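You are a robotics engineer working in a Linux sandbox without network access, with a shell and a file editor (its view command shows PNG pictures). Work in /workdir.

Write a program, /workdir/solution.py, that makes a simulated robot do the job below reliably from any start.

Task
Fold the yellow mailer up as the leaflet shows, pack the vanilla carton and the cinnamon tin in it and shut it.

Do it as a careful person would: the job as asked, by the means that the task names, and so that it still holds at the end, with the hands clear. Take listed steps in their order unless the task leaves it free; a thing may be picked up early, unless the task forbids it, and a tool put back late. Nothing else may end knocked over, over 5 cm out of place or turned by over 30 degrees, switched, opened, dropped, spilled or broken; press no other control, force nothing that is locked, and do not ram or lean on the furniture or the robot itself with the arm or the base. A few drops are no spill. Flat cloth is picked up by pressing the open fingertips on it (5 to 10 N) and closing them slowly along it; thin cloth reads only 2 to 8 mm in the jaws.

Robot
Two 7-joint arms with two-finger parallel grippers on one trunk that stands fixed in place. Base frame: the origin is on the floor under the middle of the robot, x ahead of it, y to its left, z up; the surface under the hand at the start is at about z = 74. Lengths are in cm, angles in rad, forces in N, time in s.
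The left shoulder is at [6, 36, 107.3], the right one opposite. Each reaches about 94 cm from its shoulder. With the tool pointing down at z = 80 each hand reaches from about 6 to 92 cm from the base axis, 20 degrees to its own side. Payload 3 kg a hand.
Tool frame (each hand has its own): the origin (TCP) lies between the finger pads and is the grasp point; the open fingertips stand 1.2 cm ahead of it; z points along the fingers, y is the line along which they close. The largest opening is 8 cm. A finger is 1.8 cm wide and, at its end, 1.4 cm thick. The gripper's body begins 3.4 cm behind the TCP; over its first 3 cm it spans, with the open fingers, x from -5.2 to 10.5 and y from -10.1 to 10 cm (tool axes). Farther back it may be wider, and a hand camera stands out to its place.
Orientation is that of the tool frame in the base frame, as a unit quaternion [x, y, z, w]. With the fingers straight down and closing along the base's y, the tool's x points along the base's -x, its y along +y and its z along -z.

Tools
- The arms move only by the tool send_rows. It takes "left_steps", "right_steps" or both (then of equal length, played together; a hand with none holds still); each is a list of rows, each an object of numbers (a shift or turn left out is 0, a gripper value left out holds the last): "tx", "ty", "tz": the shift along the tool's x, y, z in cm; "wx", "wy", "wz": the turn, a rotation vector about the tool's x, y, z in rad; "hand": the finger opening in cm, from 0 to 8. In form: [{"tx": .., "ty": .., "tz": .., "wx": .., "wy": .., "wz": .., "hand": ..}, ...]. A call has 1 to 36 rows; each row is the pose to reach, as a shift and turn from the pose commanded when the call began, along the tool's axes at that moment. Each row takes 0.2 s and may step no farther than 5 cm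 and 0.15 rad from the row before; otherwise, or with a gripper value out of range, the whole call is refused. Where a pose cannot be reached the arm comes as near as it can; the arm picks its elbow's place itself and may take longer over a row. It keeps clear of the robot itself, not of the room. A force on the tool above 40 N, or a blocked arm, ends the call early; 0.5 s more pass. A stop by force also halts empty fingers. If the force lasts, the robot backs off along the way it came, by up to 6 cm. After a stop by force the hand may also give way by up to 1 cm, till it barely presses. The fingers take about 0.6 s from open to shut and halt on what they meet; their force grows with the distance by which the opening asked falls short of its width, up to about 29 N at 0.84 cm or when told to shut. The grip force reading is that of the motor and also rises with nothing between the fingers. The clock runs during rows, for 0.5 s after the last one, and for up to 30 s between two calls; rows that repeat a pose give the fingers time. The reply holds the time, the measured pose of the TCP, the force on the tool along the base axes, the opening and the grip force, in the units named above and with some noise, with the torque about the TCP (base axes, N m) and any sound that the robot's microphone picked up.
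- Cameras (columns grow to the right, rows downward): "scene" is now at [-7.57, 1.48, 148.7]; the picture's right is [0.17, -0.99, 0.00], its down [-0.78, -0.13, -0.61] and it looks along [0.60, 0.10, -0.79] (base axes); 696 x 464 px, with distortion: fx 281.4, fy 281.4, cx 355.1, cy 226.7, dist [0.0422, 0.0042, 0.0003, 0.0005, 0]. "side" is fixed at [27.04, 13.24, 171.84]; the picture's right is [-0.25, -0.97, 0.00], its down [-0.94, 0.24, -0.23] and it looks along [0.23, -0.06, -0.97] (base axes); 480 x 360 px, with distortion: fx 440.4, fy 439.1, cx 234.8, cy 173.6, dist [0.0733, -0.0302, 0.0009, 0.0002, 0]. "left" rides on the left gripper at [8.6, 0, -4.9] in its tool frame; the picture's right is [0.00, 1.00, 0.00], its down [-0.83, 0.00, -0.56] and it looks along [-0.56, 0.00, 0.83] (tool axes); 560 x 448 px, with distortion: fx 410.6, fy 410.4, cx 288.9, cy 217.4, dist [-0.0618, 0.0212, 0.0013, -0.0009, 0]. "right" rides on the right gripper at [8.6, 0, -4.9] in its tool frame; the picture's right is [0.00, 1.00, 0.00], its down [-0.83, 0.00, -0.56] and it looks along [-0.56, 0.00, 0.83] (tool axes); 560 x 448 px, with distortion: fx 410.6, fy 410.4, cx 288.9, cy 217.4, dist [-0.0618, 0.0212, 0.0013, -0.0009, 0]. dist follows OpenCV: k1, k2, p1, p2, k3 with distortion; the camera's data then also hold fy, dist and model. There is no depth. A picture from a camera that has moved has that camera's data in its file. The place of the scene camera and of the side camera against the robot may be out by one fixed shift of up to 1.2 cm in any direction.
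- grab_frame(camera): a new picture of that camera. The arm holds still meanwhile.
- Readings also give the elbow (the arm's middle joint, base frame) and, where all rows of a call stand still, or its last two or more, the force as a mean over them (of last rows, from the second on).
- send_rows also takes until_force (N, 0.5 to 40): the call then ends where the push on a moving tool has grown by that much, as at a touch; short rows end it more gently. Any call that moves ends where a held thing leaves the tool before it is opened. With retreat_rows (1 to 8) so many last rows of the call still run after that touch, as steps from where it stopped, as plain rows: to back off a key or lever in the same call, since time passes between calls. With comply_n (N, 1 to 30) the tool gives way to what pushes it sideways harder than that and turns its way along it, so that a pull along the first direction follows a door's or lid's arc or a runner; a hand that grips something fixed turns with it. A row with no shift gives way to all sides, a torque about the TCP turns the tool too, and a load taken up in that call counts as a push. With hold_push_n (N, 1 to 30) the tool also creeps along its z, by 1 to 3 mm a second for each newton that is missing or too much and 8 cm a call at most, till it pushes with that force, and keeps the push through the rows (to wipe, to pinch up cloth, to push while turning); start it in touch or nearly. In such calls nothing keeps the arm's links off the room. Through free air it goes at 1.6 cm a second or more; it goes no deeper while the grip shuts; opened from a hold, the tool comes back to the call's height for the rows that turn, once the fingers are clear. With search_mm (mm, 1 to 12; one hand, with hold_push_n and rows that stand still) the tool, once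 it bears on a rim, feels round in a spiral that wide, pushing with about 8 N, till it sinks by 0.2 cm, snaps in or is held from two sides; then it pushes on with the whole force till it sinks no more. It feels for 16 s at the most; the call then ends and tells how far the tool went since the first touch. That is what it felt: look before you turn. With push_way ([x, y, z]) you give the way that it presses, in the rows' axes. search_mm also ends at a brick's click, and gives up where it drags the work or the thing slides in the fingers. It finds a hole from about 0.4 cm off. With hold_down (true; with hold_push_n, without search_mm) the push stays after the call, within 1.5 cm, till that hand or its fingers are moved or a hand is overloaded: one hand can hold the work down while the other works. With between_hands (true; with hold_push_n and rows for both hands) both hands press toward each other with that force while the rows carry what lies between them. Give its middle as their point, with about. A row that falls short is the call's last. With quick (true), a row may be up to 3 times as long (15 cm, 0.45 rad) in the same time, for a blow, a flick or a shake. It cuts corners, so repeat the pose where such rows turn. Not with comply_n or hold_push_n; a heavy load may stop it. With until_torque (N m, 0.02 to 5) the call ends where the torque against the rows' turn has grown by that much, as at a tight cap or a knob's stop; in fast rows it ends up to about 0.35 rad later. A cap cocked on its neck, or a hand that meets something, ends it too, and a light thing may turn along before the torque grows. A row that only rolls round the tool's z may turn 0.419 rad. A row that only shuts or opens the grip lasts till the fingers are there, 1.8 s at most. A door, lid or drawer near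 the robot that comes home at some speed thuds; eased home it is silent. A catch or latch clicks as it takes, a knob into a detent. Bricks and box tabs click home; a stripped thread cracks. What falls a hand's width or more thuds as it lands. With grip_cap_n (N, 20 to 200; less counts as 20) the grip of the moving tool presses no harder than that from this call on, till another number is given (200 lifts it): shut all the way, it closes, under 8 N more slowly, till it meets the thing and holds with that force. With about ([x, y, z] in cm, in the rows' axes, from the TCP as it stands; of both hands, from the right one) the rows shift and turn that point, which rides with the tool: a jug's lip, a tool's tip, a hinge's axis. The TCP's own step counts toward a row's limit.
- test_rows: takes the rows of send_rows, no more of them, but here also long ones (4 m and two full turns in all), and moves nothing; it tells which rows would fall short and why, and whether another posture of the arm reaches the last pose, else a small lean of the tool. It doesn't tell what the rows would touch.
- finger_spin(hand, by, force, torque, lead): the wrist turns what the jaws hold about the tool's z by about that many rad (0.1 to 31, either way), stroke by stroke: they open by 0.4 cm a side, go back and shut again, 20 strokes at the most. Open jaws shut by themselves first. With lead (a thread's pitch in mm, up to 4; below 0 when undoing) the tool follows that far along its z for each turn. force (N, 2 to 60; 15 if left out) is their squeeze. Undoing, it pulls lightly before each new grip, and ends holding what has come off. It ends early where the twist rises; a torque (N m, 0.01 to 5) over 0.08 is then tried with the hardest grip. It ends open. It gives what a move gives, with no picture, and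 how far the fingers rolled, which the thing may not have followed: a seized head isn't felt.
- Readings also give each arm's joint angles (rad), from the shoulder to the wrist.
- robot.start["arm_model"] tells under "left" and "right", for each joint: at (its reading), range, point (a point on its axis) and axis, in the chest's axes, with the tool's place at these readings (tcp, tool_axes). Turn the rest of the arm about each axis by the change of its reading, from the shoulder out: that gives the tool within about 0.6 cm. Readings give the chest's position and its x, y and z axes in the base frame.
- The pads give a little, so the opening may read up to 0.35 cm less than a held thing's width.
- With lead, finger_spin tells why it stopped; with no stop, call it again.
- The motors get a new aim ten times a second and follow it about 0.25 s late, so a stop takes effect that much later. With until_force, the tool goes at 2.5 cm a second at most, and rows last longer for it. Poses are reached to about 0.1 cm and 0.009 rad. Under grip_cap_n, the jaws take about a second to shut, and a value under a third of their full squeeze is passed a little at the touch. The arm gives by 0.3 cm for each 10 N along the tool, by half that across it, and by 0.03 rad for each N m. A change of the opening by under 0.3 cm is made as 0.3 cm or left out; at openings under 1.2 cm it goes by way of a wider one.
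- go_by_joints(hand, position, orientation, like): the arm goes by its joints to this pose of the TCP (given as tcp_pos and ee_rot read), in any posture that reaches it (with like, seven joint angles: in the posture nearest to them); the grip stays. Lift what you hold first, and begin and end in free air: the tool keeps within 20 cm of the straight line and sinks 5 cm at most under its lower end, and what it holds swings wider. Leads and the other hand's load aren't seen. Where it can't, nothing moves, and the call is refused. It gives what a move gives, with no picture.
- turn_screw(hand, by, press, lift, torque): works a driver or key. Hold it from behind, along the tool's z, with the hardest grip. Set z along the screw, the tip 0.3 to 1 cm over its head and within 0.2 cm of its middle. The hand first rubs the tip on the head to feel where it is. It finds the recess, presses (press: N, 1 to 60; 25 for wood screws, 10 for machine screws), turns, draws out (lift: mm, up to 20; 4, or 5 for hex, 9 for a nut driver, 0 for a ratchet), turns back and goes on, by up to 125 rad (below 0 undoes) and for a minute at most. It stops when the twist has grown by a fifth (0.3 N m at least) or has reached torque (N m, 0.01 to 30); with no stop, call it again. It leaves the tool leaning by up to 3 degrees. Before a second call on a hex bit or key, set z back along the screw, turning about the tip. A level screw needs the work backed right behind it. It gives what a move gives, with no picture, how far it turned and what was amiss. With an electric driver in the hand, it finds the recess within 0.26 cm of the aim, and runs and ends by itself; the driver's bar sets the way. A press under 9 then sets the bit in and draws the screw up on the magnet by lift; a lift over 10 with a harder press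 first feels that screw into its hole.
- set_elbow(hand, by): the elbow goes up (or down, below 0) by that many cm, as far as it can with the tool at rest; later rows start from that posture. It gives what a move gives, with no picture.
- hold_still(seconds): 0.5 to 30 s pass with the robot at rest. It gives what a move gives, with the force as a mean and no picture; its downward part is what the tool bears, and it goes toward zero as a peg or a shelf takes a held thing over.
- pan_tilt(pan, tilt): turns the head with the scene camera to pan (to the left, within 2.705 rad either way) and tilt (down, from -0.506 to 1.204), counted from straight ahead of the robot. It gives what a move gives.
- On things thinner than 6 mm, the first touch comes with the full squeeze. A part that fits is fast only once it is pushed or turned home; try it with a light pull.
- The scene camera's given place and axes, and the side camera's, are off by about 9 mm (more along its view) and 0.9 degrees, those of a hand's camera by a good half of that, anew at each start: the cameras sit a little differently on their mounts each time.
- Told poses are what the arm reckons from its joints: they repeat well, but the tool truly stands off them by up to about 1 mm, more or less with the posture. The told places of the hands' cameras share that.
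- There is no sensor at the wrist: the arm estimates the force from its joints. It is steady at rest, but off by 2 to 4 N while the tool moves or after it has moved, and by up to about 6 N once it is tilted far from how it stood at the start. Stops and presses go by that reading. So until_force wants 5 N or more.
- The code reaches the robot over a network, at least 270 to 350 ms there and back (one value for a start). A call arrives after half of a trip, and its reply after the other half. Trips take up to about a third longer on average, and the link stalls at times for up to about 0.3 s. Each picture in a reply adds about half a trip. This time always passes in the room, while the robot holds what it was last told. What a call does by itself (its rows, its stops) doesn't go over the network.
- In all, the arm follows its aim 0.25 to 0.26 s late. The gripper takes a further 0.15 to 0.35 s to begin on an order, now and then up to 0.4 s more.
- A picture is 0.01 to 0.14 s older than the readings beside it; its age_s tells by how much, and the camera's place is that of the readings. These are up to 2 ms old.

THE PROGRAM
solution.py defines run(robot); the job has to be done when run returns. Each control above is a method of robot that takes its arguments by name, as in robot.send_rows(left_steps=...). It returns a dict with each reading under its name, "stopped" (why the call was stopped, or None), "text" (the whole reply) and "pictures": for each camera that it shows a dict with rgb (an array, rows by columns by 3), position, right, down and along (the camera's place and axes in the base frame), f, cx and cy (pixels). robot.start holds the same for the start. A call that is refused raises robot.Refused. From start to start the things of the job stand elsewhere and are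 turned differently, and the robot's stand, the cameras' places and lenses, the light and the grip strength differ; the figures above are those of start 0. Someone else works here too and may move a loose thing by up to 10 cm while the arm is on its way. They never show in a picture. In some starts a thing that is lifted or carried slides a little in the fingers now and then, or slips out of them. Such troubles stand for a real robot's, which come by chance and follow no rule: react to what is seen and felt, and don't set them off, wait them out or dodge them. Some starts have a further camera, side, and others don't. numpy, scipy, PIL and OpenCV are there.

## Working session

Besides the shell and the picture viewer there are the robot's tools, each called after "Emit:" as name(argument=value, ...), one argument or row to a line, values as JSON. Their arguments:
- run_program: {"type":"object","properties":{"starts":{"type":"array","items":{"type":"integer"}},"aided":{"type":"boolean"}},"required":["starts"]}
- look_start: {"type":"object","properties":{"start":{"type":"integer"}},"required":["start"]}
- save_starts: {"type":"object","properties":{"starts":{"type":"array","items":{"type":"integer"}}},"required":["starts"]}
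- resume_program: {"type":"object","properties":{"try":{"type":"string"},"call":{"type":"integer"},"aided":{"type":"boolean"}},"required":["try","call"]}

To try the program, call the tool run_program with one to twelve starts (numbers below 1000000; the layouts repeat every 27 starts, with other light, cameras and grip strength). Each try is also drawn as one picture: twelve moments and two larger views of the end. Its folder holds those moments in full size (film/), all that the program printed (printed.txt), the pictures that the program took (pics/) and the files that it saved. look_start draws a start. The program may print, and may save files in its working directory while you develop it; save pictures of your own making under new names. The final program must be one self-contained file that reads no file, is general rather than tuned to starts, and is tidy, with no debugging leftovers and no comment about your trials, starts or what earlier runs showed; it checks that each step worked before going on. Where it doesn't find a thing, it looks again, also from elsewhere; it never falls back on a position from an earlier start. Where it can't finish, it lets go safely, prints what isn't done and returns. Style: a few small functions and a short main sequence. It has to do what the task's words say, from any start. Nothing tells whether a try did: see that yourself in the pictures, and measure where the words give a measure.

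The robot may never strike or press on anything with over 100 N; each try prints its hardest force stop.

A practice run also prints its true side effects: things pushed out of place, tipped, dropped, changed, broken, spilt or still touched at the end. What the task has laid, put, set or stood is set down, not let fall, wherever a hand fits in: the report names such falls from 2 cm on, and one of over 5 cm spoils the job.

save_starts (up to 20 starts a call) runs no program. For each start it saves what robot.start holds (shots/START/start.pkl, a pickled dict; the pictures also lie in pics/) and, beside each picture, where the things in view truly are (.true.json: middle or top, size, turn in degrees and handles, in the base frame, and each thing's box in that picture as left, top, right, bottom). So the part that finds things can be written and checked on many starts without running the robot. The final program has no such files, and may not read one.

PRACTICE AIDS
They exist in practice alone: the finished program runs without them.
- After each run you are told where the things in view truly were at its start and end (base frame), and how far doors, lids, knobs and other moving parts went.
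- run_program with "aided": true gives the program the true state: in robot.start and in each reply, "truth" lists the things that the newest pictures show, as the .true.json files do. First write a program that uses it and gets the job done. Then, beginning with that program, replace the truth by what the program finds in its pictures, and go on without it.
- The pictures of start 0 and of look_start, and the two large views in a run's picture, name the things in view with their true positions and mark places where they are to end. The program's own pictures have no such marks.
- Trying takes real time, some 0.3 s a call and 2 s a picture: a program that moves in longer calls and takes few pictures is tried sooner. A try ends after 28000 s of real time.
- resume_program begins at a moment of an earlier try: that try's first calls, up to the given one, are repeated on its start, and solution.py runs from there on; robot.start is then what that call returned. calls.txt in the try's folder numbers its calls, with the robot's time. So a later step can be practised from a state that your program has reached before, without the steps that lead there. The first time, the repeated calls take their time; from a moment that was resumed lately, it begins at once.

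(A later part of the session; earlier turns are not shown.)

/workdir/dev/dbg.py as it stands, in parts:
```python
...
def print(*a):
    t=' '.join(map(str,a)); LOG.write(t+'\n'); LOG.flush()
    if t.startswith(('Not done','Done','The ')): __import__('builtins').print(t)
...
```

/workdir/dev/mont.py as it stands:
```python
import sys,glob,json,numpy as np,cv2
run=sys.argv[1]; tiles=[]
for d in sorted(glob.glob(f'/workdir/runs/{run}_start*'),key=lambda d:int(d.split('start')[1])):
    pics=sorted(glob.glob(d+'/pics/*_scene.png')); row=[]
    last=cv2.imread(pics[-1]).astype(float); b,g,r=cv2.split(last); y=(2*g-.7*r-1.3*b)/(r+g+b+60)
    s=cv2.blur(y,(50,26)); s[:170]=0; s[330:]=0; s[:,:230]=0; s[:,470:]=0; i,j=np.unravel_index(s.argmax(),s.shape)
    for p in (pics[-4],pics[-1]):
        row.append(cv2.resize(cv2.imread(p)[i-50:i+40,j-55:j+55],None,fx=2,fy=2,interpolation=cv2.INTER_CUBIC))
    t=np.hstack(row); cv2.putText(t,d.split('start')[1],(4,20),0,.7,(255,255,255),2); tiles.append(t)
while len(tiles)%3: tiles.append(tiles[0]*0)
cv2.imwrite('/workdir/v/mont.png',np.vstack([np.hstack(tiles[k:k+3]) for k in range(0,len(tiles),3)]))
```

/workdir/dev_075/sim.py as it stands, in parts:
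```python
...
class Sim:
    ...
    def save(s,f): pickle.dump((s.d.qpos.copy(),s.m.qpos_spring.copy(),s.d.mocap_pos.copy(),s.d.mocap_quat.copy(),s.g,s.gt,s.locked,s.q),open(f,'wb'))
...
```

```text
truly, at the start (base frame, cm): yellow mailer middle [60.3, 8.0, 74.1], turned 134.0 degrees; vanilla carton middle [76.7, 20.5, 74.8], turned -155.0 degrees; yellow mailer inside top [60.0, 7.7, 74.3], turned 134.0 degrees; cinnamon tin middle [68.3, -32.4, 74.8], turned -90.0 degrees; yellow mailer left lid wing middle [55.3, -10.6, 74.1], turned to 0.0 degrees (shut 90.0, open 0.0); yellow mailer right front ear middle [58.6, 21.5, 74.1], turned to -0.0 degrees (shut 90.0, open 0.0); yellow mailer right inner wall middle [47.5, 21.1, 74.1], turned to 0.0 degrees (shut 90.0, open 0.0); yellow mailer right wall top middle [49.8, 18.8, 74.1], turned to 0.0 degrees (shut 90.0, open 0.0); yellow mailer tuck flap middle [42.9, -9.0, 74.1], turned to -0.0 degrees (shut 90.0, open 0.0); yellow mailer right outer wall middle [52.1, 16.5, 74.1], turned to -0.0 degrees (shut 90.0, open 0.0); yellow mailer lid middle [48.5, -3.5, 74.1], turned to -0.0 degrees (shut 90.0, open 0.0); yellow mailer left back ear middle [62.0, -5.5, 74.1], turned to 0.0 degrees (shut 90.0, open 0.0); hinge pin middle [65.7, 46.5, 74.8], turned -90.0 degrees; shredding drum middle [62.5, -49.5, 79.5], turned -90.0 degrees; yellow dish middle [52.0, -49.0, 76.1], turned -90.0 degrees; yellow mailer right back ear middle [46.8, 10.1, 74.1], turned to 0.0 degrees (shut 90.0, open 0.0)
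truly, at the end (base frame, cm): yellow mailer middle [54.7, -1.9, 74.2], turned -90.0 degrees; vanilla carton middle [55.5, 1.2, 75.2], turned -180.0 degrees; yellow mailer inside top [55.1, -1.9, 74.3], turned -90.0 degrees; cinnamon tin middle [55.1, -5.2, 75.2], turned -179.0 degrees; shredding drum middle [62.5, -49.5, 79.5], turned -90.0 degrees; hinge pin middle [65.7, 46.5, 74.8], turned -90.0 degrees; grater housing middle [72.5, -49.0, 79.0], turned -90.0 degrees; yellow dish middle [52.0, -49.0, 76.1], turned -90.0 degrees; heat dial middle [75.5, 43.5, 74.8], turned -90.0 degrees; drip tray middle [66.7, 56.0, 75.0], turned -90.0 degrees; grater column middle [53.5, -61.0, 77.7], turned -90.0 degrees; overflow ring middle [82.0, 53.5, 74.5], turned -90.0 degrees; yellow mailer right wall top middle [54.7, -10.5, 80.0], turned to 94.9 degrees (shut 90.0, open 0.0); yellow mailer right outer wall middle [54.7, -10.8, 77.1], turned to 89.6 degrees (shut 90.0, open 0.0); yellow mailer right back ear middle [57.7, -10.4, 76.9], turned to 89.5 degrees (shut 90.0, open 0.0); yellow mailer right inner wall middle [54.7, -10.1, 77.1], turned to 85.4 degrees (shut 90.0, open 0.0)
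truly, parts that move: yellow mailer left lid wing turns from 90 (shut) to 0 (open) degrees: 0 at the start, 0 to 172 on the way, 95.5 at the end; yellow mailer right front ear turns from 90 (shut) to 0 (open) degrees: -0 at the start, -0 to 162.3 on the way, 89.5 at the end; yellow mailer right inner wall turns from 90 (shut) to 0 (open) degrees: 0 at the start, 0 to 109.5 on the way, 85.4 at the end; yellow mailer right wall top turns from 90 (shut) to 0 (open) degrees: 0 at the start, 0 to 98.9 on the way, 94.9 at the end; yellow mailer tuck flap turns from 90 (shut) to 0 (open) degrees: -0 at the start, -0 to 116.1 on the way, 88.2 at the end; yellow mailer right outer wall turns from 90 (shut) to 0 (open) degrees: -0 at the start, -1.7 to 90.4 on the way, 89.6 at the end; yellow mailer lid turns from 90 (shut) to 0 (open) degrees: -0 at the start, -0 to 91.4 on the way, 91.4 at the end; yellow mailer left back ear turns from 90 (shut) to 0 (open) degrees: 0 at the start, -0.1 to 152 on the way, 89.5 at the end
Done: the mailer is folded, packed and shut.

start 8119: the program ran to its end; ended at 792 s after 331 calls; force stops 0; side effects: none; picture: runs/083_start8119/film.png
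truly, at the start (base frame, cm): yellow mailer middle [62.2, -15.1, 74.1], turned 50.0 degrees; vanilla carton middle [53.7, 27.9, 74.8], turned -57.0 degrees; yellow mailer inside top [61.9, -14.9, 74.3], turned 50.0 degrees; cinnamon tin middle [57.1, -39.6, 74.8], turned 59.0 degrees; yellow mailer left inner wall middle [50.4, -29.2, 74.1], turned to 0.0 degrees (shut 90.0, open 0.0); yellow mailer right lid wing middle [55.8, 3.1, 74.1], turned to 0.0 degrees (shut 90.0, open 0.0); yellow mailer left wall top middle [52.5, -26.7, 74.1], turned to 0.0 degrees (shut 90.0, open 0.0); shredding drum middle [57.5, -49.5, 79.5], turned -90.0 degrees; yellow mailer right back ear middle [62.9, -1.5, 74.1], turned to 0.0 degrees (shut 90.0, open 0.0); yellow dish middle [47.0, -49.0, 76.1], turned -90.0 degrees; yellow mailer left outer wall middle [54.6, -24.2, 74.1], turned to -0.0 degrees (shut 90.0, open 0.0); yellow mailer left back ear middle [48.9, -18.2, 74.1], turned to 0.0 degrees (shut 90.0, open 0.0); yellow mailer left front ear middle [61.5, -28.7, 74.1], turned to -0.0 degrees (shut 90.0, open 0.0); yellow mailer right inner wall middle [74.0, -1.1, 74.1], turned to 0.0 degrees (shut 90.0, open 0.0); yellow mailer right wall top middle [71.9, -3.6, 74.1], turned to 0.0 degrees (shut 90.0, open 0.0); yellow mailer lid middle [49.5, -4.5, 74.1], turned to -0.0 degrees (shut 90.0, open 0.0)
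truly, at the end (base frame, cm): yellow mailer middle [49.8, -1.8, 74.1], turned -89.0 degrees; vanilla carton middle [50.6, 1.3, 75.1], turned 2.0 degrees; yellow mailer inside top [50.2, -1.8, 74.3], turned -89.0 degrees; cinnamon tin middle [50.2, -5.1, 75.1], turned 1.0 degrees; shredding drum middle [57.5, -49.5, 79.5], turned -90.0 degrees; grater housing middle [67.5, -49.0, 79.0], turned -90.0 degrees; hinge pin middle [60.7, 46.5, 74.8], turned -90.0 degrees; heat dial middle [70.5, 43.5, 74.8], turned -90.0 degrees; yellow dish middle [47.0, -49.0, 76.1], turned -90.0 degrees; drip tray middle [61.7, 56.0, 75.0], turned -90.0 degrees; grater column middle [48.5, -61.0, 77.7], turned -90.0 degrees; overflow ring middle [77.0, 53.5, 74.5], turned -90.0 degrees; yellow mailer right wall top middle [49.8, -10.3, 80.0], turned to 93.8 degrees (shut 90.0, open 0.0); grater base middle [63.5, -68.0, 76.0], turned -90.0 degrees; yellow mailer right back ear middle [52.8, -10.3, 76.9], turned to 89.5 degrees (shut 90.0, open 0.0); yellow mailer right outer wall middle [49.8, -10.6, 77.1], turned to 89.6 degrees (shut 90.0, open 0.0)
truly, parts that move: yellow mailer left inner wall turns from 90 (shut) to 0 (open) degrees: 0 at the start, 0 to 108.2 on the way, 87.2 at the end; yellow mailer right lid wing turns from 90 (shut) to 0 (open) degrees: 0 at the start, -1.9 to 172 on the way, 101.5 at the end; yellow mailer left wall top turns from 90 (shut) to 0 (open) degrees: 0 at the start, 0 to 99.2 on the way, 92.1 at the end; yellow mailer right back ear turns from 90 (shut) to 0 (open) degrees: 0 at the start, 0 to 148.4 on the way, 89.5 at the end; yellow mailer left outer wall turns from 90 (shut) to 0 (open) degrees: -0 at the start, -3 to 90.4 on the way, 89.5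 at the end; yellow mailer left back ear turns from 90 (shut) to 0 (open) degrees: 0 at the start, -0.1 to 154.7 on the way, 89.5 at the end; yellow mailer left front ear turns from 90 (shut) to 0 (open) degrees: -0 at the start, -1.4 to 163 on the way, 89.5 at the end; yellow mailer right inner wall turns from 90 (shut) to 0 (open) degrees: 0 at the start, 0 to 109.8 on the way, 85.5 at the end
Done: the mailer is folded, packed and shut.

start 8120: the program ran to its end; ended at 747 s after 295 calls; force stops 0; side effects: none; picture: runs/083_start8120/film.png
truly, at the start (base frame, cm): yellow mailer middle [44.5, -8.7, 74.1], turned -81.0 degrees; vanilla carton middle [53.9, 17.1, 74.8], turned 95.0 degrees; yellow mailer inside top [44.9, -8.6, 74.3], turned -81.0 degrees; cinnamon tin middle [58.1, -24.6, 74.8], turned 17.0 degrees; yellow mailer left lid wing middle [59.3, 3.7, 74.1], turned to 0.0 degrees (shut 90.0, open 0.0); yellow mailer left back ear middle [50.9, 3.4, 74.1], turned to 0.0 degrees (shut 90.0, open 0.0); yellow mailer left inner wall middle [41.6, 9.4, 74.1], turned to 0.0 degrees (shut 90.0, open 0.0); yellow mailer left wall top middle [42.1, 6.2, 74.1], turned to 0.0 degrees (shut 90.0, open 0.0); yellow mailer left outer wall middle [42.7, 3.0, 74.1], turned to -0.0 degrees (shut 90.0, open 0.0); yellow mailer lid middle [60.9, -6.1, 74.1], turned to -0.0 degrees (shut 90.0, open 0.0); yellow mailer tuck flap middle [68.6, -4.8, 74.1], turned to -0.0 degrees (shut 90.0, open 0.0); yellow mailer back wall middle [52.8, -7.3, 74.1], turned to -0.0 degrees (shut 90.0, open 0.0); shredding drum middle [52.5, -54.5, 79.5], turned -90.0 degrees; yellow mailer right inner wall middle [47.4, -26.8, 74.1], turned to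 0.0 degrees (shut 90.0, open 0.0); heat dial middle [65.5, 38.5, 74.8], turned -90.0 degrees; yellow mailer left front ear middle [34.7, 0.7, 74.1], turned to -0.0 degrees (shut 90.0, open 0.0)
truly, at the end (base frame, cm): yellow mailer middle [49.8, -1.9, 74.1], turned -89.0 degrees; vanilla carton middle [50.6, 1.1, 75.1], turned -179.0 degrees; yellow mailer inside top [50.2, -1.9, 74.3], turned -89.0 degrees; cinnamon tin middle [50.2, -5.2, 75.1], turned 0.0 degrees; heat dial middle [65.5, 38.5, 74.8], turned -90.0 degrees; hinge pin middle [55.7, 41.5, 74.8], turned -90.0 degrees; grater housing middle [62.5, -54.0, 79.0], turned -90.0 degrees; shredding drum middle [52.5, -54.5, 79.5], turned -90.0 degrees; drip tray middle [56.7, 51.0, 75.0], turned -90.0 degrees; overflow ring middle [72.0, 48.5, 74.5], turned -90.0 degrees; yellow dish middle [42.0, -54.0, 76.1], turned -90.0 degrees; yellow mailer right wall top middle [50.0, -10.5, 80.0], turned to 93.7 degrees (shut 90.0, open 0.0); grater column middle [43.5, -66.0, 77.7], turned -90.0 degrees; yellow mailer right back ear middle [52.9, -10.4, 76.9], turned to 89.5 degrees (shut 90.0, open 0.0); yellow mailer right outer wall middle [50.0, -10.8, 77.1], turned to 89.6 degrees (shut 90.0, open 0.0); yellow mailer right inner wall middle [50.0, -10.1, 77.1], turned to 85.5 degrees (shut 90.0, open 0.0)
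truly, parts that move: yellow mailer left lid wing turns from 90 (shut) to 0 (open) degrees: 0 at the start, 0 to 172 on the way, 101.9 at the end; yellow mailer left back ear turns from 90 (shut) to 0 (open) degrees: 0 at the start, -0.2 to 156.3 on the way, 89.5 at the end; yellow mailer left inner wall turns from 90 (shut) to 0 (open) degrees: 0 at the start, 0 to 107.7 on the way, 87.6 at the end; yellow mailer left wall top turns from 90 (shut) to 0 (open) degrees: 0 at the start, 0 to 99.4 on the way, 91.7 at the end; yellow mailer left outer wall turns from 90 (shut) to 0 (open) degrees: -0 at the start, -2.9 to 90.4 on the way, 89.5 at the end; yellow mailer lid turns from 90 (shut) to 0 (open) degrees: -0 at the start, -1.4 to 91.5 on the way, 91.4 at the end; yellow mailer tuck flap turns from 90 (shut) to 0 (open) degrees: -0 at the start, -0 to 115.2 on the way, 88.1 at the end; yellow mailer back wall turns from 90 (shut) to 0 (open) degrees: -0 at the start, -0 to 137.9 on the way, 91.1 at the end
Done: the mailer is folded, packed and shut.

start 8123: the program ran to its end; ended at 790 s after 321 calls; force stops 0; side effects: none; picture: runs/083_start8123/film.png
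truly, at the start (base frame, cm): yellow mailer middle [52.9, -14.2, 74.1], turned 46.0 degrees; vanilla carton middle [46.7, 26.7, 74.8], turned 13.0 degrees; yellow mailer inside top [52.6, -13.9, 74.3], turned 46.0 degrees; cinnamon tin middle [39.6, -36.6, 74.8], turned -138.0 degrees; yellow mailer right lid wing middle [47.9, 4.4, 74.1], turned to 0.0 degrees (shut 90.0, open 0.0); yellow mailer right back ear middle [54.6, -0.7, 74.1], turned to 0.0 degrees (shut 90.0, open 0.0); yellow mailer lid middle [41.0, -2.7, 74.1], turned to -0.0 degrees (shut 90.0, open 0.0); yellow mailer left front ear middle [51.2, -27.7, 74.1], turned to -0.0 degrees (shut 90.0, open 0.0); shredding drum middle [52.5, -49.5, 79.5], turned -90.0 degrees; yellow mailer tuck flap middle [35.4, 2.8, 74.1], turned to -0.0 degrees (shut 90.0, open 0.0); yellow mailer back wall middle [46.9, -8.4, 74.1], turned to -0.0 degrees (shut 90.0, open 0.0); grater housing middle [62.5, -49.0, 79.0], turned -90.0 degrees; yellow mailer front wall middle [58.8, -20.0, 74.1], turned to 0.0 degrees (shut 90.0, open 0.0); yellow mailer left outer wall middle [44.6, -22.7, 74.1], turned to -0.0 degrees (shut 90.0, open 0.0); yellow mailer right outer wall middle [61.1, -5.8, 74.1], turned to -0.0 degrees (shut 90.0, open 0.0); yellow mailer left wall top middle [42.3, -25.0, 74.1], turned to 0.0 degrees (shut 90.0, open 0.0)
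truly, at the end (base frame, cm): yellow mailer middle [49.8, -1.8, 74.1], turned -90.0 degrees; vanilla carton middle [50.7, 1.1, 75.1], turned 0.0 degrees; yellow mailer inside top [50.2, -1.8, 74.3], turned -90.0 degrees; cinnamon tin middle [50.3, -5.2, 75.1], turned -179.0 degrees; grater housing middle [62.5, -49.0, 79.0], turned -90.0 degrees; shredding drum middle [52.5, -49.5, 79.5], turned -90.0 degrees; heat dial middle [65.5, 43.5, 74.8], turned -90.0 degrees; hinge pin middle [55.7, 46.5, 74.8], turned -90.0 degrees; drip tray middle [56.7, 56.0, 75.0], turned -90.0 degrees; overflow ring middle [72.0, 53.5, 74.5], turned -90.0 degrees; yellow dish middle [42.0, -49.0, 76.1], turned -90.0 degrees; grater column middle [43.5, -61.0, 77.7], turned -90.0 degrees; yellow mailer right wall top middle [49.8, -10.3, 80.0], turned to 93.8 degrees (shut 90.0, open 0.0); grater base middle [58.5, -68.0, 76.0], turned -90.0 degrees; yellow mailer right back ear middle [52.8, -10.3, 76.9], turned to 89.5 degrees (shut 90.0, open 0.0); yellow mailer right outer wall middle [49.8, -10.6, 77.1], turned to 89.6 degrees (shut 90.0, open 0.0)
truly, parts that move: yellow mailer right lid wing turns from 90 (shut) to 0 (open) degrees: 0 at the start, -2.7 to 172 on the way, 95.1 at the end; yellow mailer right back ear turns from 90 (shut) to 0 (open) degrees: 0 at the start, 0 to 149.4 on the way, 89.5 at the end; yellow mailer lid turns from 90 (shut) to 0 (open) degrees: -0 at the start, -1.4 to 91.4 on the way, 91.4 at the end; yellow mailer left front ear turns from 90 (shut) to 0 (open) degrees: -0 at the start, -0.3 to 164.8 on the way, 89.5 at the end; yellow mailer tuck flap turns from 90 (shut) to 0 (open) degrees: -0 at the start, -0 to 114.3 on the way, 88.1 at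 the end; yellow mailer back wall turns from 90 (shut) to 0 (open) degrees: -0 at the start, -0 to 138 on the way, 91.1 at the end; yellow mailer front wall turns from 90 (shut) to 0 (open) degrees: 0 at the start, -12.1 to 91.2 on the way, 89.3 at the end; yellow mailer left outer wall turns from 90 (shut) to 0 (open) degrees: -0 at the start, -2.8 to 90.5 on the way, 89.5 at the end
Done: the mailer is folded, packed and shut.

start 8124: the program ran to its end; ended at 729 s after 291 calls; force stops 0; side effects: none; picture: runs/083_start8124/film.png
truly, at the start (base frame, cm): yellow mailer middle [48.8, -13.5, 74.1], turned -99.0 degrees; vanilla carton middle [72.5, 10.5, 74.8], turned -114.0 degrees; yellow mailer inside top [49.2, -13.5, 74.3], turned -99.0 degrees; cinnamon tin middle [55.0, -39.2, 74.8], turned -50.0 degrees; yellow mailer right inner wall middle [45.8, -31.6, 74.1], turned to 0.0 degrees (shut 90.0, open 0.0); yellow mailer right wall top middle [46.3, -28.4, 74.1], turned to 0.0 degrees (shut 90.0, open 0.0); yellow mailer right outer wall middle [46.9, -25.1, 74.1], turned to -0.0 degrees (shut 90.0, open 0.0); yellow mailer right front ear middle [38.9, -22.9, 74.1], turned to -0.0 degrees (shut 90.0, open 0.0); shredding drum middle [52.5, -59.5, 79.5], turned -90.0 degrees; yellow mailer right back ear middle [55.1, -25.5, 74.1], turned to 0.0 degrees (shut 90.0, open 0.0); yellow dish middle [42.0, -59.0, 76.1], turned -90.0 degrees; yellow mailer left inner wall middle [51.8, 4.6, 74.1], turned to 0.0 degrees (shut 90.0, open 0.0); yellow mailer left wall top middle [51.2, 1.4, 74.1], turned to 0.0 degrees (shut 90.0, open 0.0); yellow mailer right lid wing middle [63.6, -25.9, 74.1], turned to 0.0 degrees (shut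 90.0, open 0.0); yellow mailer left outer wall middle [50.7, -1.8, 74.1], turned to -0.0 degrees (shut 90.0, open 0.0); grater housing middle [62.5, -59.0, 79.0], turned -90.0 degrees
truly, at the end (base frame, cm): yellow mailer middle [49.7, -2.0, 74.1], turned -90.0 degrees; vanilla carton middle [49.8, 1.0, 75.1], turned 0.0 degrees; yellow mailer inside top [50.1, -2.0, 74.3], turned -90.0 degrees; cinnamon tin middle [49.9, -5.4, 75.1], turned 1.0 degrees; hinge pin middle [55.7, 36.5, 74.8], turned -90.0 degrees; drip tray middle [56.7, 46.0, 75.0], turned -90.0 degrees; heat dial middle [65.5, 33.5, 74.8], turned -90.0 degrees; overflow ring middle [72.0, 43.5, 74.5], turned -90.0 degrees; grater housing middle [62.5, -59.0, 79.0], turned -90.0 degrees; shredding drum middle [52.5, -59.5, 79.5], turned -90.0 degrees; yellow dish middle [42.0, -59.0, 76.1], turned -90.0 degrees; yellow mailer right wall top middle [49.7, -10.5, 80.0], turned to 94.9 degrees (shut 90.0, open 0.0); yellow mailer right back ear middle [52.7, -10.5, 76.9], turned to 89.5 degrees (shut 90.0, open 0.0); leaflet middle [87.3, -19.7, 87.3], turned -95.0 degrees; yellow mailer right outer wall middle [49.7, -10.9, 77.1], turned to 89.6 degrees (shut 90.0, open 0.0); yellow mailer right inner wall middle [49.7, -10.2, 77.1], turned to 85.4 degrees (shut 90.0, open 0.0)
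truly, parts that move: yellow mailer right inner wall turns from 90 (shut) to 0 (open) degrees: 0 at the start, 0 to 110 on the way, 85.4 at the end; yellow mailer right wall top turns from 90 (shut) to 0 (open) degrees: 0 at the start, 0 to 97.9 on the way, 94.9 at the end; yellow mailer right outer wall turns from 90 (shut) to 0 (open) degrees: -0 at the start, -2.9 to 90.4 on the way, 89.6 at the end; yellow mailer right front ear turns from 90 (shut) to 0 (open) degrees: -0 at the start, -0 to 163.6 on the way, 89.5 at the end; yellow mailer right back ear turns from 90 (shut) to 0 (open) degrees: 0 at the start, 0 to 147.8 on the way, 89.5 at the end; yellow mailer left inner wall turns from 90 (shut) to 0 (open) degrees: 0 at the start, 0 to 106.9 on the way, 88.8 at the end; yellow mailer left wall top turns from 90 (shut) to 0 (open) degrees: 0 at the start, 0 to 99.4 on the way, 90.5 at the end; yellow mailer right lid wing turns from 90 (shut) to 0 (open) degrees: 0 at the start, 0 to 172 on the way, 94.9 at the end
Done: the mailer is folded, packed and shut.

start 8126: the program ran to its end; ended at 777 s after 321 calls; force stops 0; side effects: none; picture: runs/083_start8126/film.png
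truly, at the start (base frame, cm): yellow mailer middle [59.1, -6.5, 74.1], turned 16.0 degrees; vanilla carton middle [74.4, 18.3, 74.8], turned 62.0 degrees; yellow mailer inside top [58.9, -6.1, 74.3], turned 16.0 degrees; cinnamon tin middle [45.6, -25.0, 74.8], turned -71.0 degrees; yellow mailer right lid wing middle [64.1, 12.1, 74.1], turned to 0.0 degrees (shut 90.0, open 0.0); yellow mailer tuck flap middle [52.5, 17.0, 74.1], turned to -0.0 degrees (shut 90.0, open 0.0); yellow mailer left front ear middle [50.8, -17.3, 74.1], turned to -0.0 degrees (shut 90.0, open 0.0); heat dial middle [70.5, 43.5, 74.8], turned -90.0 degrees; yellow mailer left inner wall middle [41.4, -11.4, 74.1], turned to 0.0 degrees (shut 90.0, open 0.0); yellow mailer left wall top middle [44.5, -10.5, 74.1], turned to -0.0 degrees (shut 90.0, open 0.0); yellow mailer lid middle [54.6, 9.5, 74.1], turned to -0.0 degrees (shut 90.0, open 0.0); hinge pin middle [60.7, 46.5, 74.8], turned -90.0 degrees; yellow mailer left outer wall middle [47.7, -9.6, 74.1], turned to -0.0 degrees (shut 90.0, open 0.0); yellow mailer right back ear middle [67.3, 4.3, 74.1], turned to 0.0 degrees (shut 90.0, open 0.0); shredding drum middle [57.5, -49.5, 79.5], turned -90.0 degrees; yellow dish middle [47.0, -49.0, 76.1], turned -90.0 degrees
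truly, at the end (base frame, cm): yellow mailer middle [49.7, -1.9, 74.1], turned -89.0 degrees; vanilla carton middle [50.4, 1.2, 75.1], turned -178.0 degrees; yellow mailer inside top [50.1, -1.8, 74.3], turned -89.0 degrees; cinnamon tin middle [49.9, -5.1, 75.1], turned -179.0 degrees; shredding drum middle [57.5, -49.5, 79.5], turned -90.0 degrees; grater housing middle [67.5, -49.0, 79.0], turned -90.0 degrees; hinge pin middle [60.7, 46.5, 74.8], turned -90.0 degrees; heat dial middle [70.5, 43.5, 74.8], turned -90.0 degrees; yellow dish middle [47.0, -49.0, 76.1], turned -90.0 degrees; drip tray middle [61.7, 56.0, 75.0], turned -90.0 degrees; grater column middle [48.5, -61.0, 77.7], turned -90.0 degrees; overflow ring middle [77.0, 53.5, 74.5], turned -90.0 degrees; yellow mailer right wall top middle [49.8, -10.4, 80.0], turned to 93.7 degrees (shut 90.0, open 0.0); grater base middle [63.5, -68.0, 76.0], turned -90.0 degrees; yellow mailer right back ear middle [52.8, -10.3, 76.9], turned to 89.5 degrees (shut 90.0, open 0.0); yellow mailer right outer wall middle [49.8, -10.7, 77.1], turned to 89.6 degrees (shut 90.0, open 0.0)
truly, parts that move: yellow mailer right lid wing turns from 90 (shut) to 0 (open) degrees: 0 at the start, -1.1 to 172 on the way, 94.8 at the end; yellow mailer tuck flap turns from 90 (shut) to 0 (open) degrees: -0 at the start, -0 to 114.7 on the way, 88.2 at the end; yellow mailer left front ear turns from 90 (shut) to 0 (open) degrees: -0 at the start, -1.5 to 162.5 on the way, 89.5 at the end; yellow mailer left inner wall turns from 90 (shut) to 0 (open) degrees: 0 at the start, 0 to 108.5 on the way, 87.5 at the end; yellow mailer left wall top turns from 90 (shut) to 0 (open) degrees: -0 at the start, -0 to 99.3 on the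 way, 91.8 at the end; yellow mailer lid turns from 90 (shut) to 0 (open) degrees: -0 at the start, -0.6 to 91.4 on the way, 91.4 at the end; yellow mailer left outer wall turns from 90 (shut) to 0 (open) degrees: -0 at the start, -2.2 to 90.4 on the way, 89.5 at the end; yellow mailer right back ear turns from 90 (shut) to 0 (open) degrees: 0 at the start, 0 to 149.9 on the way, 89.5 at the end
Done: the mailer is folded, packed and shut.
```

```bash
cd /workdir; tail -25 runs/083_start8102/calls.txt; ls runs/083_start8102/pics runs/083_start8102/film; sed -n 1,40p runs/082_start5402/log.txt | cut -c1-200; python3 dev/mont.py 083 | tail -1
```

```text
42 73.2 s grab_frame
43 77.9 s send_rows
44 79.6 s send_rows
45 83.9 s send_rows
46 88.0 s send_rows
47 90.3 s send_rows
48 92.4 s send_rows
49 94.0 s send_rows
50 95.9 s send_rows
51 97.0 s go_by_joints
52 97.3 s grab_frame
53 98.1 s grab_frame
54 98.9 s grab_frame
55 102.1 s send_rows
56 108.7 s send_rows
57 110.6 s send_rows
58 110.9 s grab_frame
59 112.7 s send_rows
60 114.2 s send_rows
61 118.0 s send_rows
62 119.8 s send_rows
63 122.0 s send_rows
64 130.1 s send_rows
65 132.4 s send_rows
66 140.4 s send_rows
runs/083_start8102/film:
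00_0s.png
01_16s.png
02_29s.png
03_50s.png
04_57s.png
05_68s.png
06_71s.png
07_90s.png
08_97s.png
09_109s.png
10_118s.png
11_141s.png

runs/083_start8102/pics:
000_left.json
000_left.png
000_right.json
000_right.png
000_scene.json
000_scene.png
000_side.json
000_side.png
005_scene.json
005_scene.png
007_left.json
007_left.png
010_left.json
010_left.png
012_left.json
012_left.png
023_right.json
023_right.png
025_right.json
025_right.png
028_right.json
028_right.png
037_scene.json
037_scene.png
039_right.json
039_right.png
043_scene.json
043_scene.png
045_left.json
045_left.png
049_scene.json
049_scene.png
050_scene.json
050_scene.png
052_left.json
052_left.png
066_scene.json
066_scene.png
067_scene.json
067_scene.png
068_scene.json
068_scene.png
073_scene.json
073_scene.png
touch -1 0.03
touch 1 0.01
calibration 0.82
54 surveyed 53.1 -8.4 74.2 y108 t0  L 0,0,-2 0.0 R 0,0,2 0.0 
   item cinnamon tin 0.75 0.46 0.048 [ 53.58 -35.53  74.  ] 34.0
   item vanilla carton 0.6 0.19 0.059 [62.08 22.92 74.  ] 178.0
   blank share 0.99
69 blank err 0.05 -0.02 yaw -0.7  L 3,2,-1 7.98 R 0,1,0 8.02 
   item vanilla carton 0.6 0.19 0.059 [62.08 22.85 74.  ] 178.0
   pick vanilla carton 178.0 0 2.89
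   blank share 0.98
97 blank err 0.04 -0.02 yaw -0.6  L 0,0,-1 7.94 R 0,0,0 8.02  [vanilla 66.6 25.0 74.8 y0 t0]
   slide {1: (-1, 'rear', (0, 1, 0)), -1: (1, 'front', (0, -1, 0))} 21
   still [-0.04  0.04] 0.2 0.84
121 slid err -0.25 -0.05 yaw -0.8  L 0,1,-1 0.0 R -1,0,1 0.0 
   blank share 0.93
132 blank err -0.04 -0.12 yaw -0.4  L 0,1,0 0.0 R 0,1,0 0.0 
   slide {1: (-1, 'wing', (0, 1, 0)), -1: (1, 'front', (0, -1, 0))} 9
   still [ 0.02 -0.01] -0.0 0.83
153 slid err -0.24 0.60 yaw -3.0  L 0,4,1 0.0 R 1,-2,-1 0.0 
   blank share 0.95
164 blank err -0.07 -0.13 yaw 0.1  L 0,1,-1 0.0 R 0,1,0 0.0 
   slide {1: (1, 'wing', (1, 0, 0)), -1: (-1, 'front', (0, -1, 0))} 22
   still [0.03 0.02] 0.1 0.81
186 slid err -0.16 0.24 yaw -0.2  L 0,2,-1 0.0 R -1,-1,0 0.0 
   blank share 0.97
199 blank err -0.14 0.05 yaw 0.2  L 0,-1,0 0.0 R 0,1,-1 0.0 
   slide {-1: (-1, 'rear', (1, 0, 0)), 1: (1, 'front', (1, 0, 0))} 5
   still [-0.02  0.01] -0.1 0.76
219 slid err 0.00 0.55 yaw 1.0  L 1,1,-2 0.0 R 1,1,0 0.0 
   blank share 0.97
234 blank err -0.08 0.03 yaw -0.3  L 0,1,-1 0.0 R 0,0,-1 0.0 
   item cinnamon tin 0.76 0.46 0.05 [ 53.58 -35.46  74.  ] 34.0
   pick cinnamon tin 34.0 0 4.14
   blank share 0.96
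266 blank err -0.08 0.02 yaw -0.3  L 0,-1,0 0.0 R -1,0,-2 8.02  [cinnamo 66.8 -25.0 74.8 y0 t0]
266 there 39.7 0.0 74.2 y-89 t0  L 0,-1,0 0.0 R -1,0,-2 8.02 
Done: the mailer is folded, packed and shut.
```

View /workdir/runs/083_start8102/film.png

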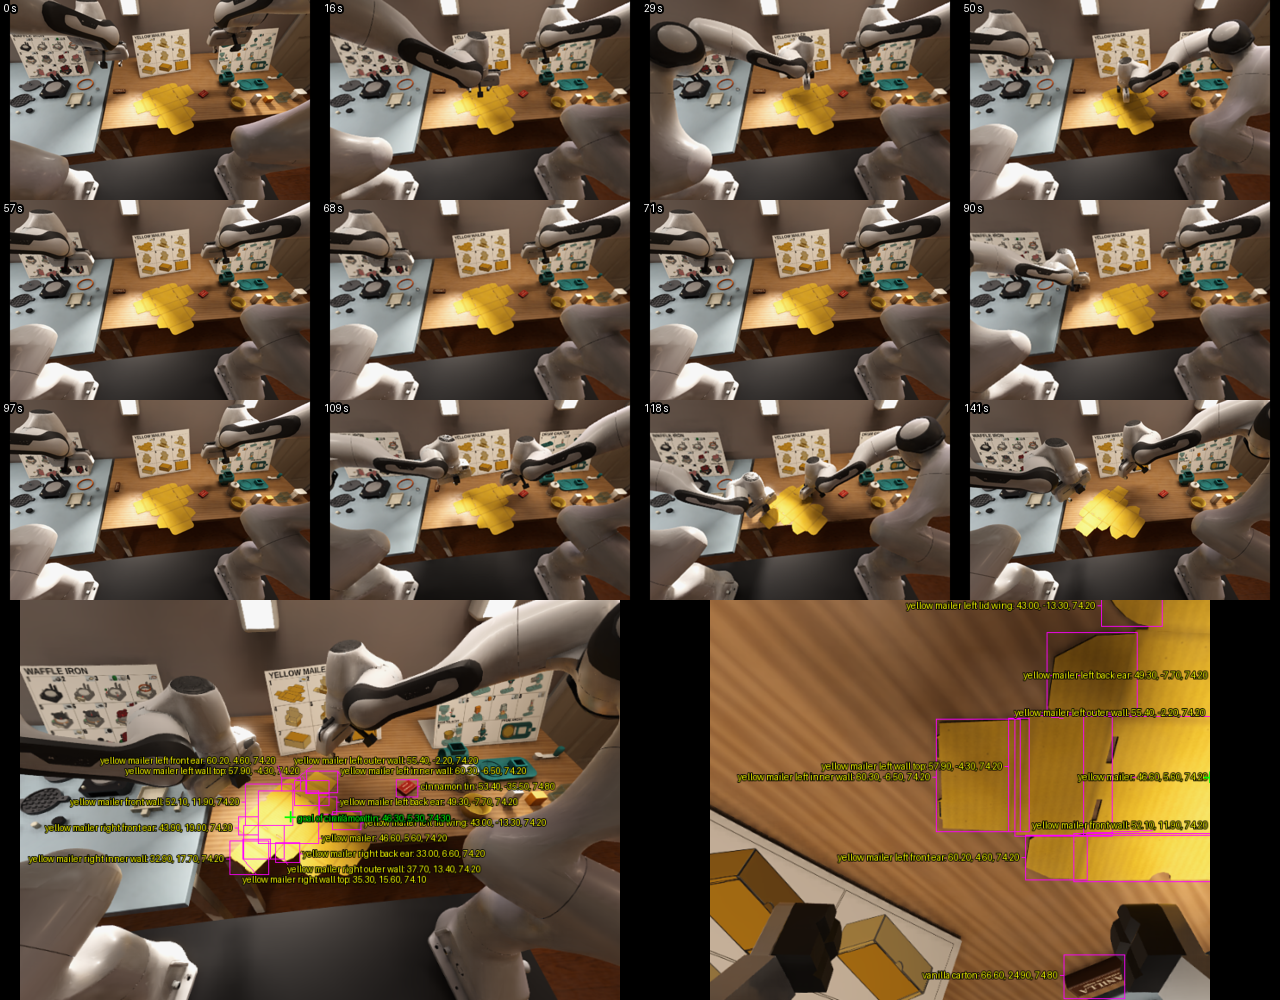

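```bash
cd /workdir; python3 - <<'E'
from PIL import Image
a=[Image.open(f'runs/083_start8102/film/{n}') for n in ('09_109s.png','10_118s.png')]
w,h=a[0].size; o=Image.new('RGB',(w*2,h)); [o.paste(x,(i*w,0)) for i,x in enumerate(a)]; o.save('v/f.png'); print(w,h)
E
cat dev/mk.sh; cat dev/dbg.py | head -80; cat runs/083_start8102/pics/073_scene.json | head -c 600; cat dev/kin.py | head -70
```

```text
640 400
cd /workdir; for f in base see fold prep main dbg; do cat dev/$f.py; printf '\n\n'; done > solution.py; [ -n "$1" ] && cat $1 >> solution.py; python3 -m py_compile solution.py
import pickle
ARMS=None; POS={}; LAST={}; LOG=open('log.txt','w'); NCALL=[0]
SKIP=set('tuck0 tuck3 shut2 shut3 shut5 shut7 135 under 100 90 air ear0 ear1 ear3 behind slant wing0 wing2 shut0 open 45 caged tipped both left ear2 wing4 wide around off wings ear'.split())
def print(*a):
    t=' '.join(map(str,a)); LOG.write(t+'\n'); LOG.flush()
    if t.startswith(('Not done','Done','The ')): __import__('builtins').print(t)
NEAR={}
def FINE():
    T=ARMS.robot.start.get('truth',[]); T=T if isinstance(T,list) else T['things']
    return any(t['name']=='grater housing' and t['centre'][1]>-35 for t in T)
def SAVE(name,x): pickle.dump(x.__dict__ if hasattr(x,'__dict__') else x,open(name+'.pkl','wb'))
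def DBG(tag,want=None):
    q=ARMS.reply
    if (tag in SKIP and not FINE()) or 'truth' not in ARMS.robot.start: return
    r=ARMS.robot.grab_frame(camera='side' if 'side' in CAMS else 'scene'); T=r['truth']; T=T if isinstance(T,list) else T['things']
    m=[t for t in T if t['name']=='yellow mailer']; a={''.join(w[0] for w in t['name'].split()[2:]):t['now'] for t in T if 'now' in t and 'mailer' in t['name']}
    a={k:v for k,v in sorted(a.items()) if abs(v-LAST.get(k,0))>(0.6 if k in ('bw','fw','rwt','lwt') and v>65 else 3)}; LAST.update(a); ch=' '.join(f'{k}={v if k in ("bw","fw") else round(v)}' for k,v in a.items())
    f=lambda h:'%s %s'%(','.join('%d'%round(v) for v in q[h+'_contact_force']),q[h+'_gripper_width'])
    if m and want is not None: p='err %.2f %.2f yaw %.1f'%(*want.into(m[0]['centre'])[:2],wrap(m[0]['yaw']-want.yaw))
    else: p='%.1f %.1f %.1f y%.0f t%.0f'%(*m[0]['centre'],m[0]['yaw'],m[0]['tilt']) if m else ''
    it=''
    for t in T:
        if t['name'] in ('grater housing','shredding drum','yellow dish','grater base','grater column'):
            k=(*t['centre'],t['yaw'])
            if NEAR.setdefault(t['name'],k)!=k: it+=' NUDGE %s %s'%(t['name'],k); NEAR[t['name']]=k
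    for t in T:
        if t['name'] not in ('yellow mailer',) and 'centre' in t and 'now' not in t:
            c=np.array(t['centre'])
            if t['name'] in POS and np.linalg.norm(c-POS[t['name']])>0.8: it+=' [%s %.1f %.1f %.1f y%.0f t%.0f]'%(t['name'][:7],*c,t['yaw'],t.get('tilt',0))
            if t['name'] not in POS or np.linalg.norm(c-POS[t['name']])>0.8: POS[t['name']]=c
    print('%.0f'%q['t'],tag,p,ch,'L',f('left'),'R',f('right'),it)
def SHOT(name,cam):
    if 'truth' not in ARMS.robot.start: return
    r=ARMS.robot.grab_frame(camera=cam); p=r['pictures'][cam]; p['truth']=r.get('truth'); pickle.dump(p,open(name+'.pkl','wb'))
def ANG(tag,*keys):
    a={}
    for cam in CAMS_ORDER():
        T=ARMS.robot.grab_frame(camera=cam)['truth']; T=T if isinstance(T,list) else T['things']
        a.update({''.join(w[0] for w in t['name'].split()[2:]):t['now'] for t in T if 'now' in t and 'mailer' in t['name']})
        if all(k in a for k in keys): break
    f=lambda h:'%s %s'%(','.join('%d'%round(v) for v in ARMS.read(h,'contact_force')),ARMS.read(h,'gripper_width'))
    print(tag,*[f'{k}={a.get(k)}' for k in keys],'L',f(LEFT),'R',f(RIGHT))
def CAMS_ORDER(): return [c for c in ('side','scene') if c in CAMS or c=='scene']
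def BEGIN(robot,side=True):
    global ARMS,CAMS; ARMS=Arms(robot); CAMS=['side']*side; robot.start.setdefault('truth',[]); return ARMS,Eyes(robot)
def TABLE(run):
    t=Table.__new__(Table); t.__dict__.update(pickle.load(open(f'/workdir/runs/{run}/table.pkl','rb'))); return t
{"position": [-7.15, -0.95, 149.11], "right": [-0.1028, -0.9947, 0.0], "down": [-0.7625, 0.0788, -0.6422], "along": [0.6388, -0.066, -0.7665], "f": 317.5, "cx": 355.1, "cy": 226.7, "fy": 317.6, "dist": [0.0422, 0.0042, 0.0003, 0.0005, 0], "model": "radial", "age_s": 0.032}import numpy as np, pickle
from scipy.spatial.transform import Rotation as Rot
MODEL=pickle.load(open('/workdir/shots/0/start.pkl','rb'))['arm_model']; CH=np.array([0,0,107.3])
def rod(a,t):
    K=np.array([[0,-a[2],a[1]],[a[2],0,-a[0]],[-a[1],a[0],0]]); return np.eye(3)+np.sin(t)*K+(1-np.cos(t))*K@K
def fk(h,q):
    m=MODEL[h]; R=np.eye(3); t=CH.copy(); pts=[]; ax=[]
    for i in range(7):
        a=np.array(m['axis'][i]); a=a/np.linalg.norm(a); p=np.array(m['point'][i])
        pts.append(R@p+t); ax.append(R@a)
        Q=rod(a,q[i]-m['at'][i]); t=t+R@(p-Q@p); R=R@Q
    return R@np.array(m['tcp'])+t, R@np.array(m['tool_axes']).T, np.array(pts), np.array(ax)
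HOME=np.array([0.1,0.1,0.1,2.1,0,0.9,0.3])
def ik(h,p,R,q=None,pull=0.0,it=200):
    q=np.array(HOME if q is None else q,float); lo,hi=np.array(MODEL[h]['range']).T
    for k in range(it):
        t,Q,pts,ax=fk(h,q); e=np.r_[(p-t)/30,Rot.from_matrix(R@Q.T).as_rotvec()]
        J=np.vstack([np.cross(ax,t-pts).T/30,ax.T]); Ji=J.T@np.linalg.inv(J@J.T+1e-3*np.eye(6))
        dq=Ji@e
        if pull and k<it-30:
            mid=(lo+hi)/2; g=-((q-mid)/(hi-lo)*2)**3; dq+=(np.eye(7)-Ji@J)@g*pull
        elif np.linalg.norm(e)<1e-4: break
        q=np.clip(q+dq*min(1,0.3/np.abs(dq).max()),lo,hi)
    return q,np.linalg.norm(e),np.min(np.minimum(q-lo,hi-q))
```

View /workdir/v/f.png

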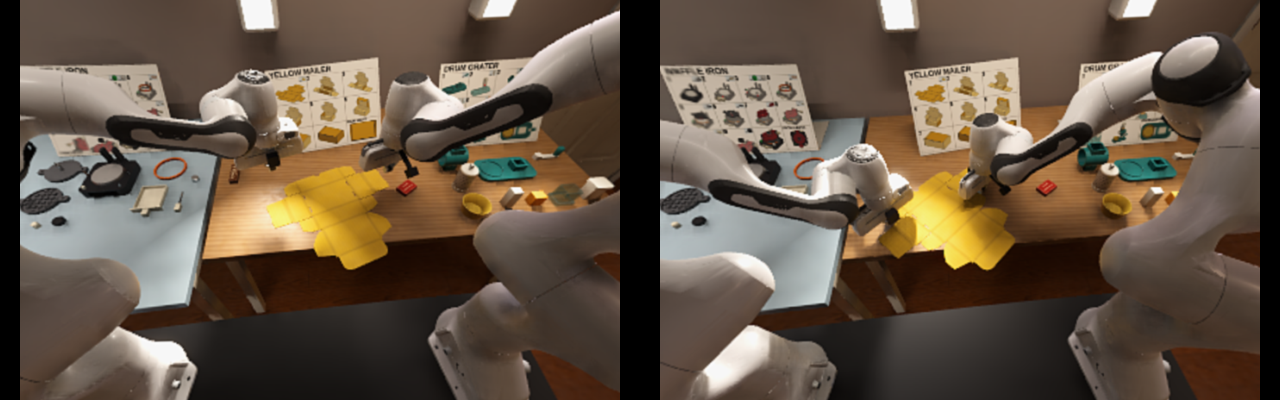

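```bash
cd /workdir; cat > solution.py <<'E'
def run(robot):
    s=robot.start
    print(s['text'][:1800])
E
```

```text
(no output)
```

Emit:
resume_program(
  try="083_start8102",
  call=61,
)

```text
start 8102: the program ran to its end; ended at 118 s after 0 calls; force stops 1, the hardest at 42 N; side effects: gift mailer right front ear is still touched; gift mailer left back ear is still touched; picture: runs/084_start8102/film.png
truly, at the start (base frame, cm): yellow mailer middle [53.1, -8.4, 74.1], turned 108.0 degrees; vanilla carton middle [62.0, 23.1, 74.8], turned -94.0 degrees; yellow mailer inside top [52.7, -8.5, 74.3], turned 108.0 degrees; cinnamon tin middle [53.4, -35.5, 74.8], turned 124.0 degrees; shredding drum middle [52.5, -54.5, 79.5], turned -90.0 degrees; yellow mailer right inner wall middle [47.3, 9.0, 74.1], turned to 0.0 degrees (shut 90.0, open 0.0); grater housing middle [62.5, -54.0, 79.0], turned -90.0 degrees; yellow mailer right front ear middle [57.5, 4.5, 74.1], turned to -0.0 degrees (shut 90.0, open 0.0); yellow mailer right wall top middle [48.3, 5.9, 74.1], turned to 0.0 degrees (shut 90.0, open 0.0); yellow mailer right outer wall middle [49.4, 2.8, 74.1], turned to -0.0 degrees (shut 90.0, open 0.0); heat dial middle [65.5, 38.5, 74.8], turned -90.0 degrees; hinge pin middle [55.7, 41.5, 74.8], turned -90.0 degrees; yellow mailer left inner wall middle [58.9, -25.8, 74.1], turned to 0.0 degrees (shut 90.0, open 0.0); yellow mailer left wall top middle [57.9, -22.7, 74.1], turned to 0.0 degrees (shut 90.0, open 0.0); yellow dish middle [42.0, -54.0, 76.1], turned -90.0 degrees; yellow mailer right back ear middle [41.9, -0.7, 74.1], turned to 0.0 degrees (shut 90.0, open 0.0)
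truly, at the end (base frame, cm): yellow mailer middle [49.7, 2.5, 74.2], turned 132.0 degrees; vanilla carton middle [66.6, 24.9, 74.8], turned -2.0 degrees; yellow mailer inside top [49.4, 2.2, 74.3], turned 132.0 degrees; cinnamon tin middle [53.4, -35.5, 74.8], turned 124.0 degrees; yellow mailer right front ear middle [48.4, 16.1, 74.2], turned to 0.0 degrees (shut 90.0, open 0.0); yellow mailer left back ear middle [50.9, -11.1, 74.2], turned to 0.0 degrees (shut 90.0, open 0.0); yellow mailer left wall top middle [59.8, -8.7, 74.2], turned to 0.0 degrees (shut 90.0, open 0.0); yellow mailer left outer wall middle [57.6, -6.2, 74.2], turned to -0.0 degrees (shut 90.0, open 0.0); yellow mailer right wall top middle [39.5, 13.7, 74.2], turned to 0.0 degrees (shut 90.0, open 0.0); yellow mailer left inner wall middle [62.0, -11.1, 74.2], turned to 0.0 degrees (shut 90.0, open 0.0); yellow mailer right outer wall middle [41.7, 11.2, 74.2], turned to -0.0 degrees (shut 90.0, open 0.0); yellow mailer right inner wall middle [37.4, 16.0, 74.2], turned to 0.0 degrees (shut 90.0, open 0.0); yellow mailer left lid wing middle [44.0, -16.0, 74.2], turned to 0.0 degrees (shut 90.0, open 0.0); yellow mailer front wall middle [55.8, 8.1, 74.2], turned to -0.0 degrees (shut 90.0, open 0.0); yellow mailer back wall middle [43.5, -3.1, 74.2], turned to -0.0 degrees (shut 90.0, open 0.0); yellow mailer left front ear middle [63.1, 0.0, 74.2], turned to 0.0 degrees (shut 90.0, open 0.0)
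truly, parts that move: yellow mailer right inner wall turns from 90 (shut) to 0 (open) degrees: 0 at the start, 0 to 0 on the way, 0 at the end; yellow mailer right front ear turns from 90 (shut) to 0 (open) degrees: -0 at the start, -0 to -0 on the way, 0 at the end; yellow mailer right wall top turns from 90 (shut) to 0 (open) degrees: 0 at the start, 0 to 0 on the way, 0 at the end; yellow mailer right outer wall turns from 90 (shut) to 0 (open) degrees: -0 at the start, -0 to -0 on the way, -0 at the end; yellow mailer left inner wall turns from 90 (shut) to 0 (open) degrees: 0 at the start, 0 to 0 on the way, 0 at the end; yellow mailer left wall top turns from 90 (shut) to 0 (open) degrees: 0 at the start, 0 to 0 on the way, 0 at the end; yellow mailer right back ear turns from 90 (shut) to 0 (open) degrees: 0 at the start, 0 to 0 on the way, 0 at the end; yellow mailer left outer wall turns from 90 (shut) to 0 (open) degrees: -0 at the start, -0 to -0 on the way, -0 at the end
t: 118.0
left_tcp_pos: [45.04, 18.4, 75.35]
left_ee_rot: [0.933, 0.359, 0.001, 0.002]
left_contact_force: [0.2, 1.5, -1.2]
left_ft_torque: [-0.14, -0.01, 0.02]
left_gripper_width: 0.0
left_gripper_force: 33.6
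left_joint angles: [-0.972, 1.131, 1.15, 2.442, -1.583, 0.967, -1.03]
left_elbow: [29.1, 56.6, 117.73]
right_tcp_pos: [55.09, -12.82, 75.41]
right_ee_rot: [-0.354, 0.935, -0.001, -0.003]
right_contact_force: [-1.6, 0.9, 0.7]
right_ft_torque: [-0.11, -0.16, -0.01]
right_gripper_width: 0.0
right_gripper_force: 0.1
right_joint angles: [-0.574, 1.002, 0.969, 2.091, -1.244, 0.827, 0.48]
right_elbow: [34.2, -46.11, 120.4]
left joints allow a turn about the tool's z of: [2.443, -2.967]
right joints allow a turn about the tool's z of: [3.142, -4.014]
chest position: [-0.05, 0.01, 107.3]
chest axes: [[1.0, 0.0001, 0.0003], [-0.0001, 1.0, 0.0], [-0.0003, 0.0, 1.0]]
head pan, tilt: [-0.103, 0.873]
stops so far: 1, the hardest at 42 N
stopped in row 16 (right hand): the force on the tool passed its limit at 42 N (the readings are from after the stop); the commanded pose is now the measured one
```

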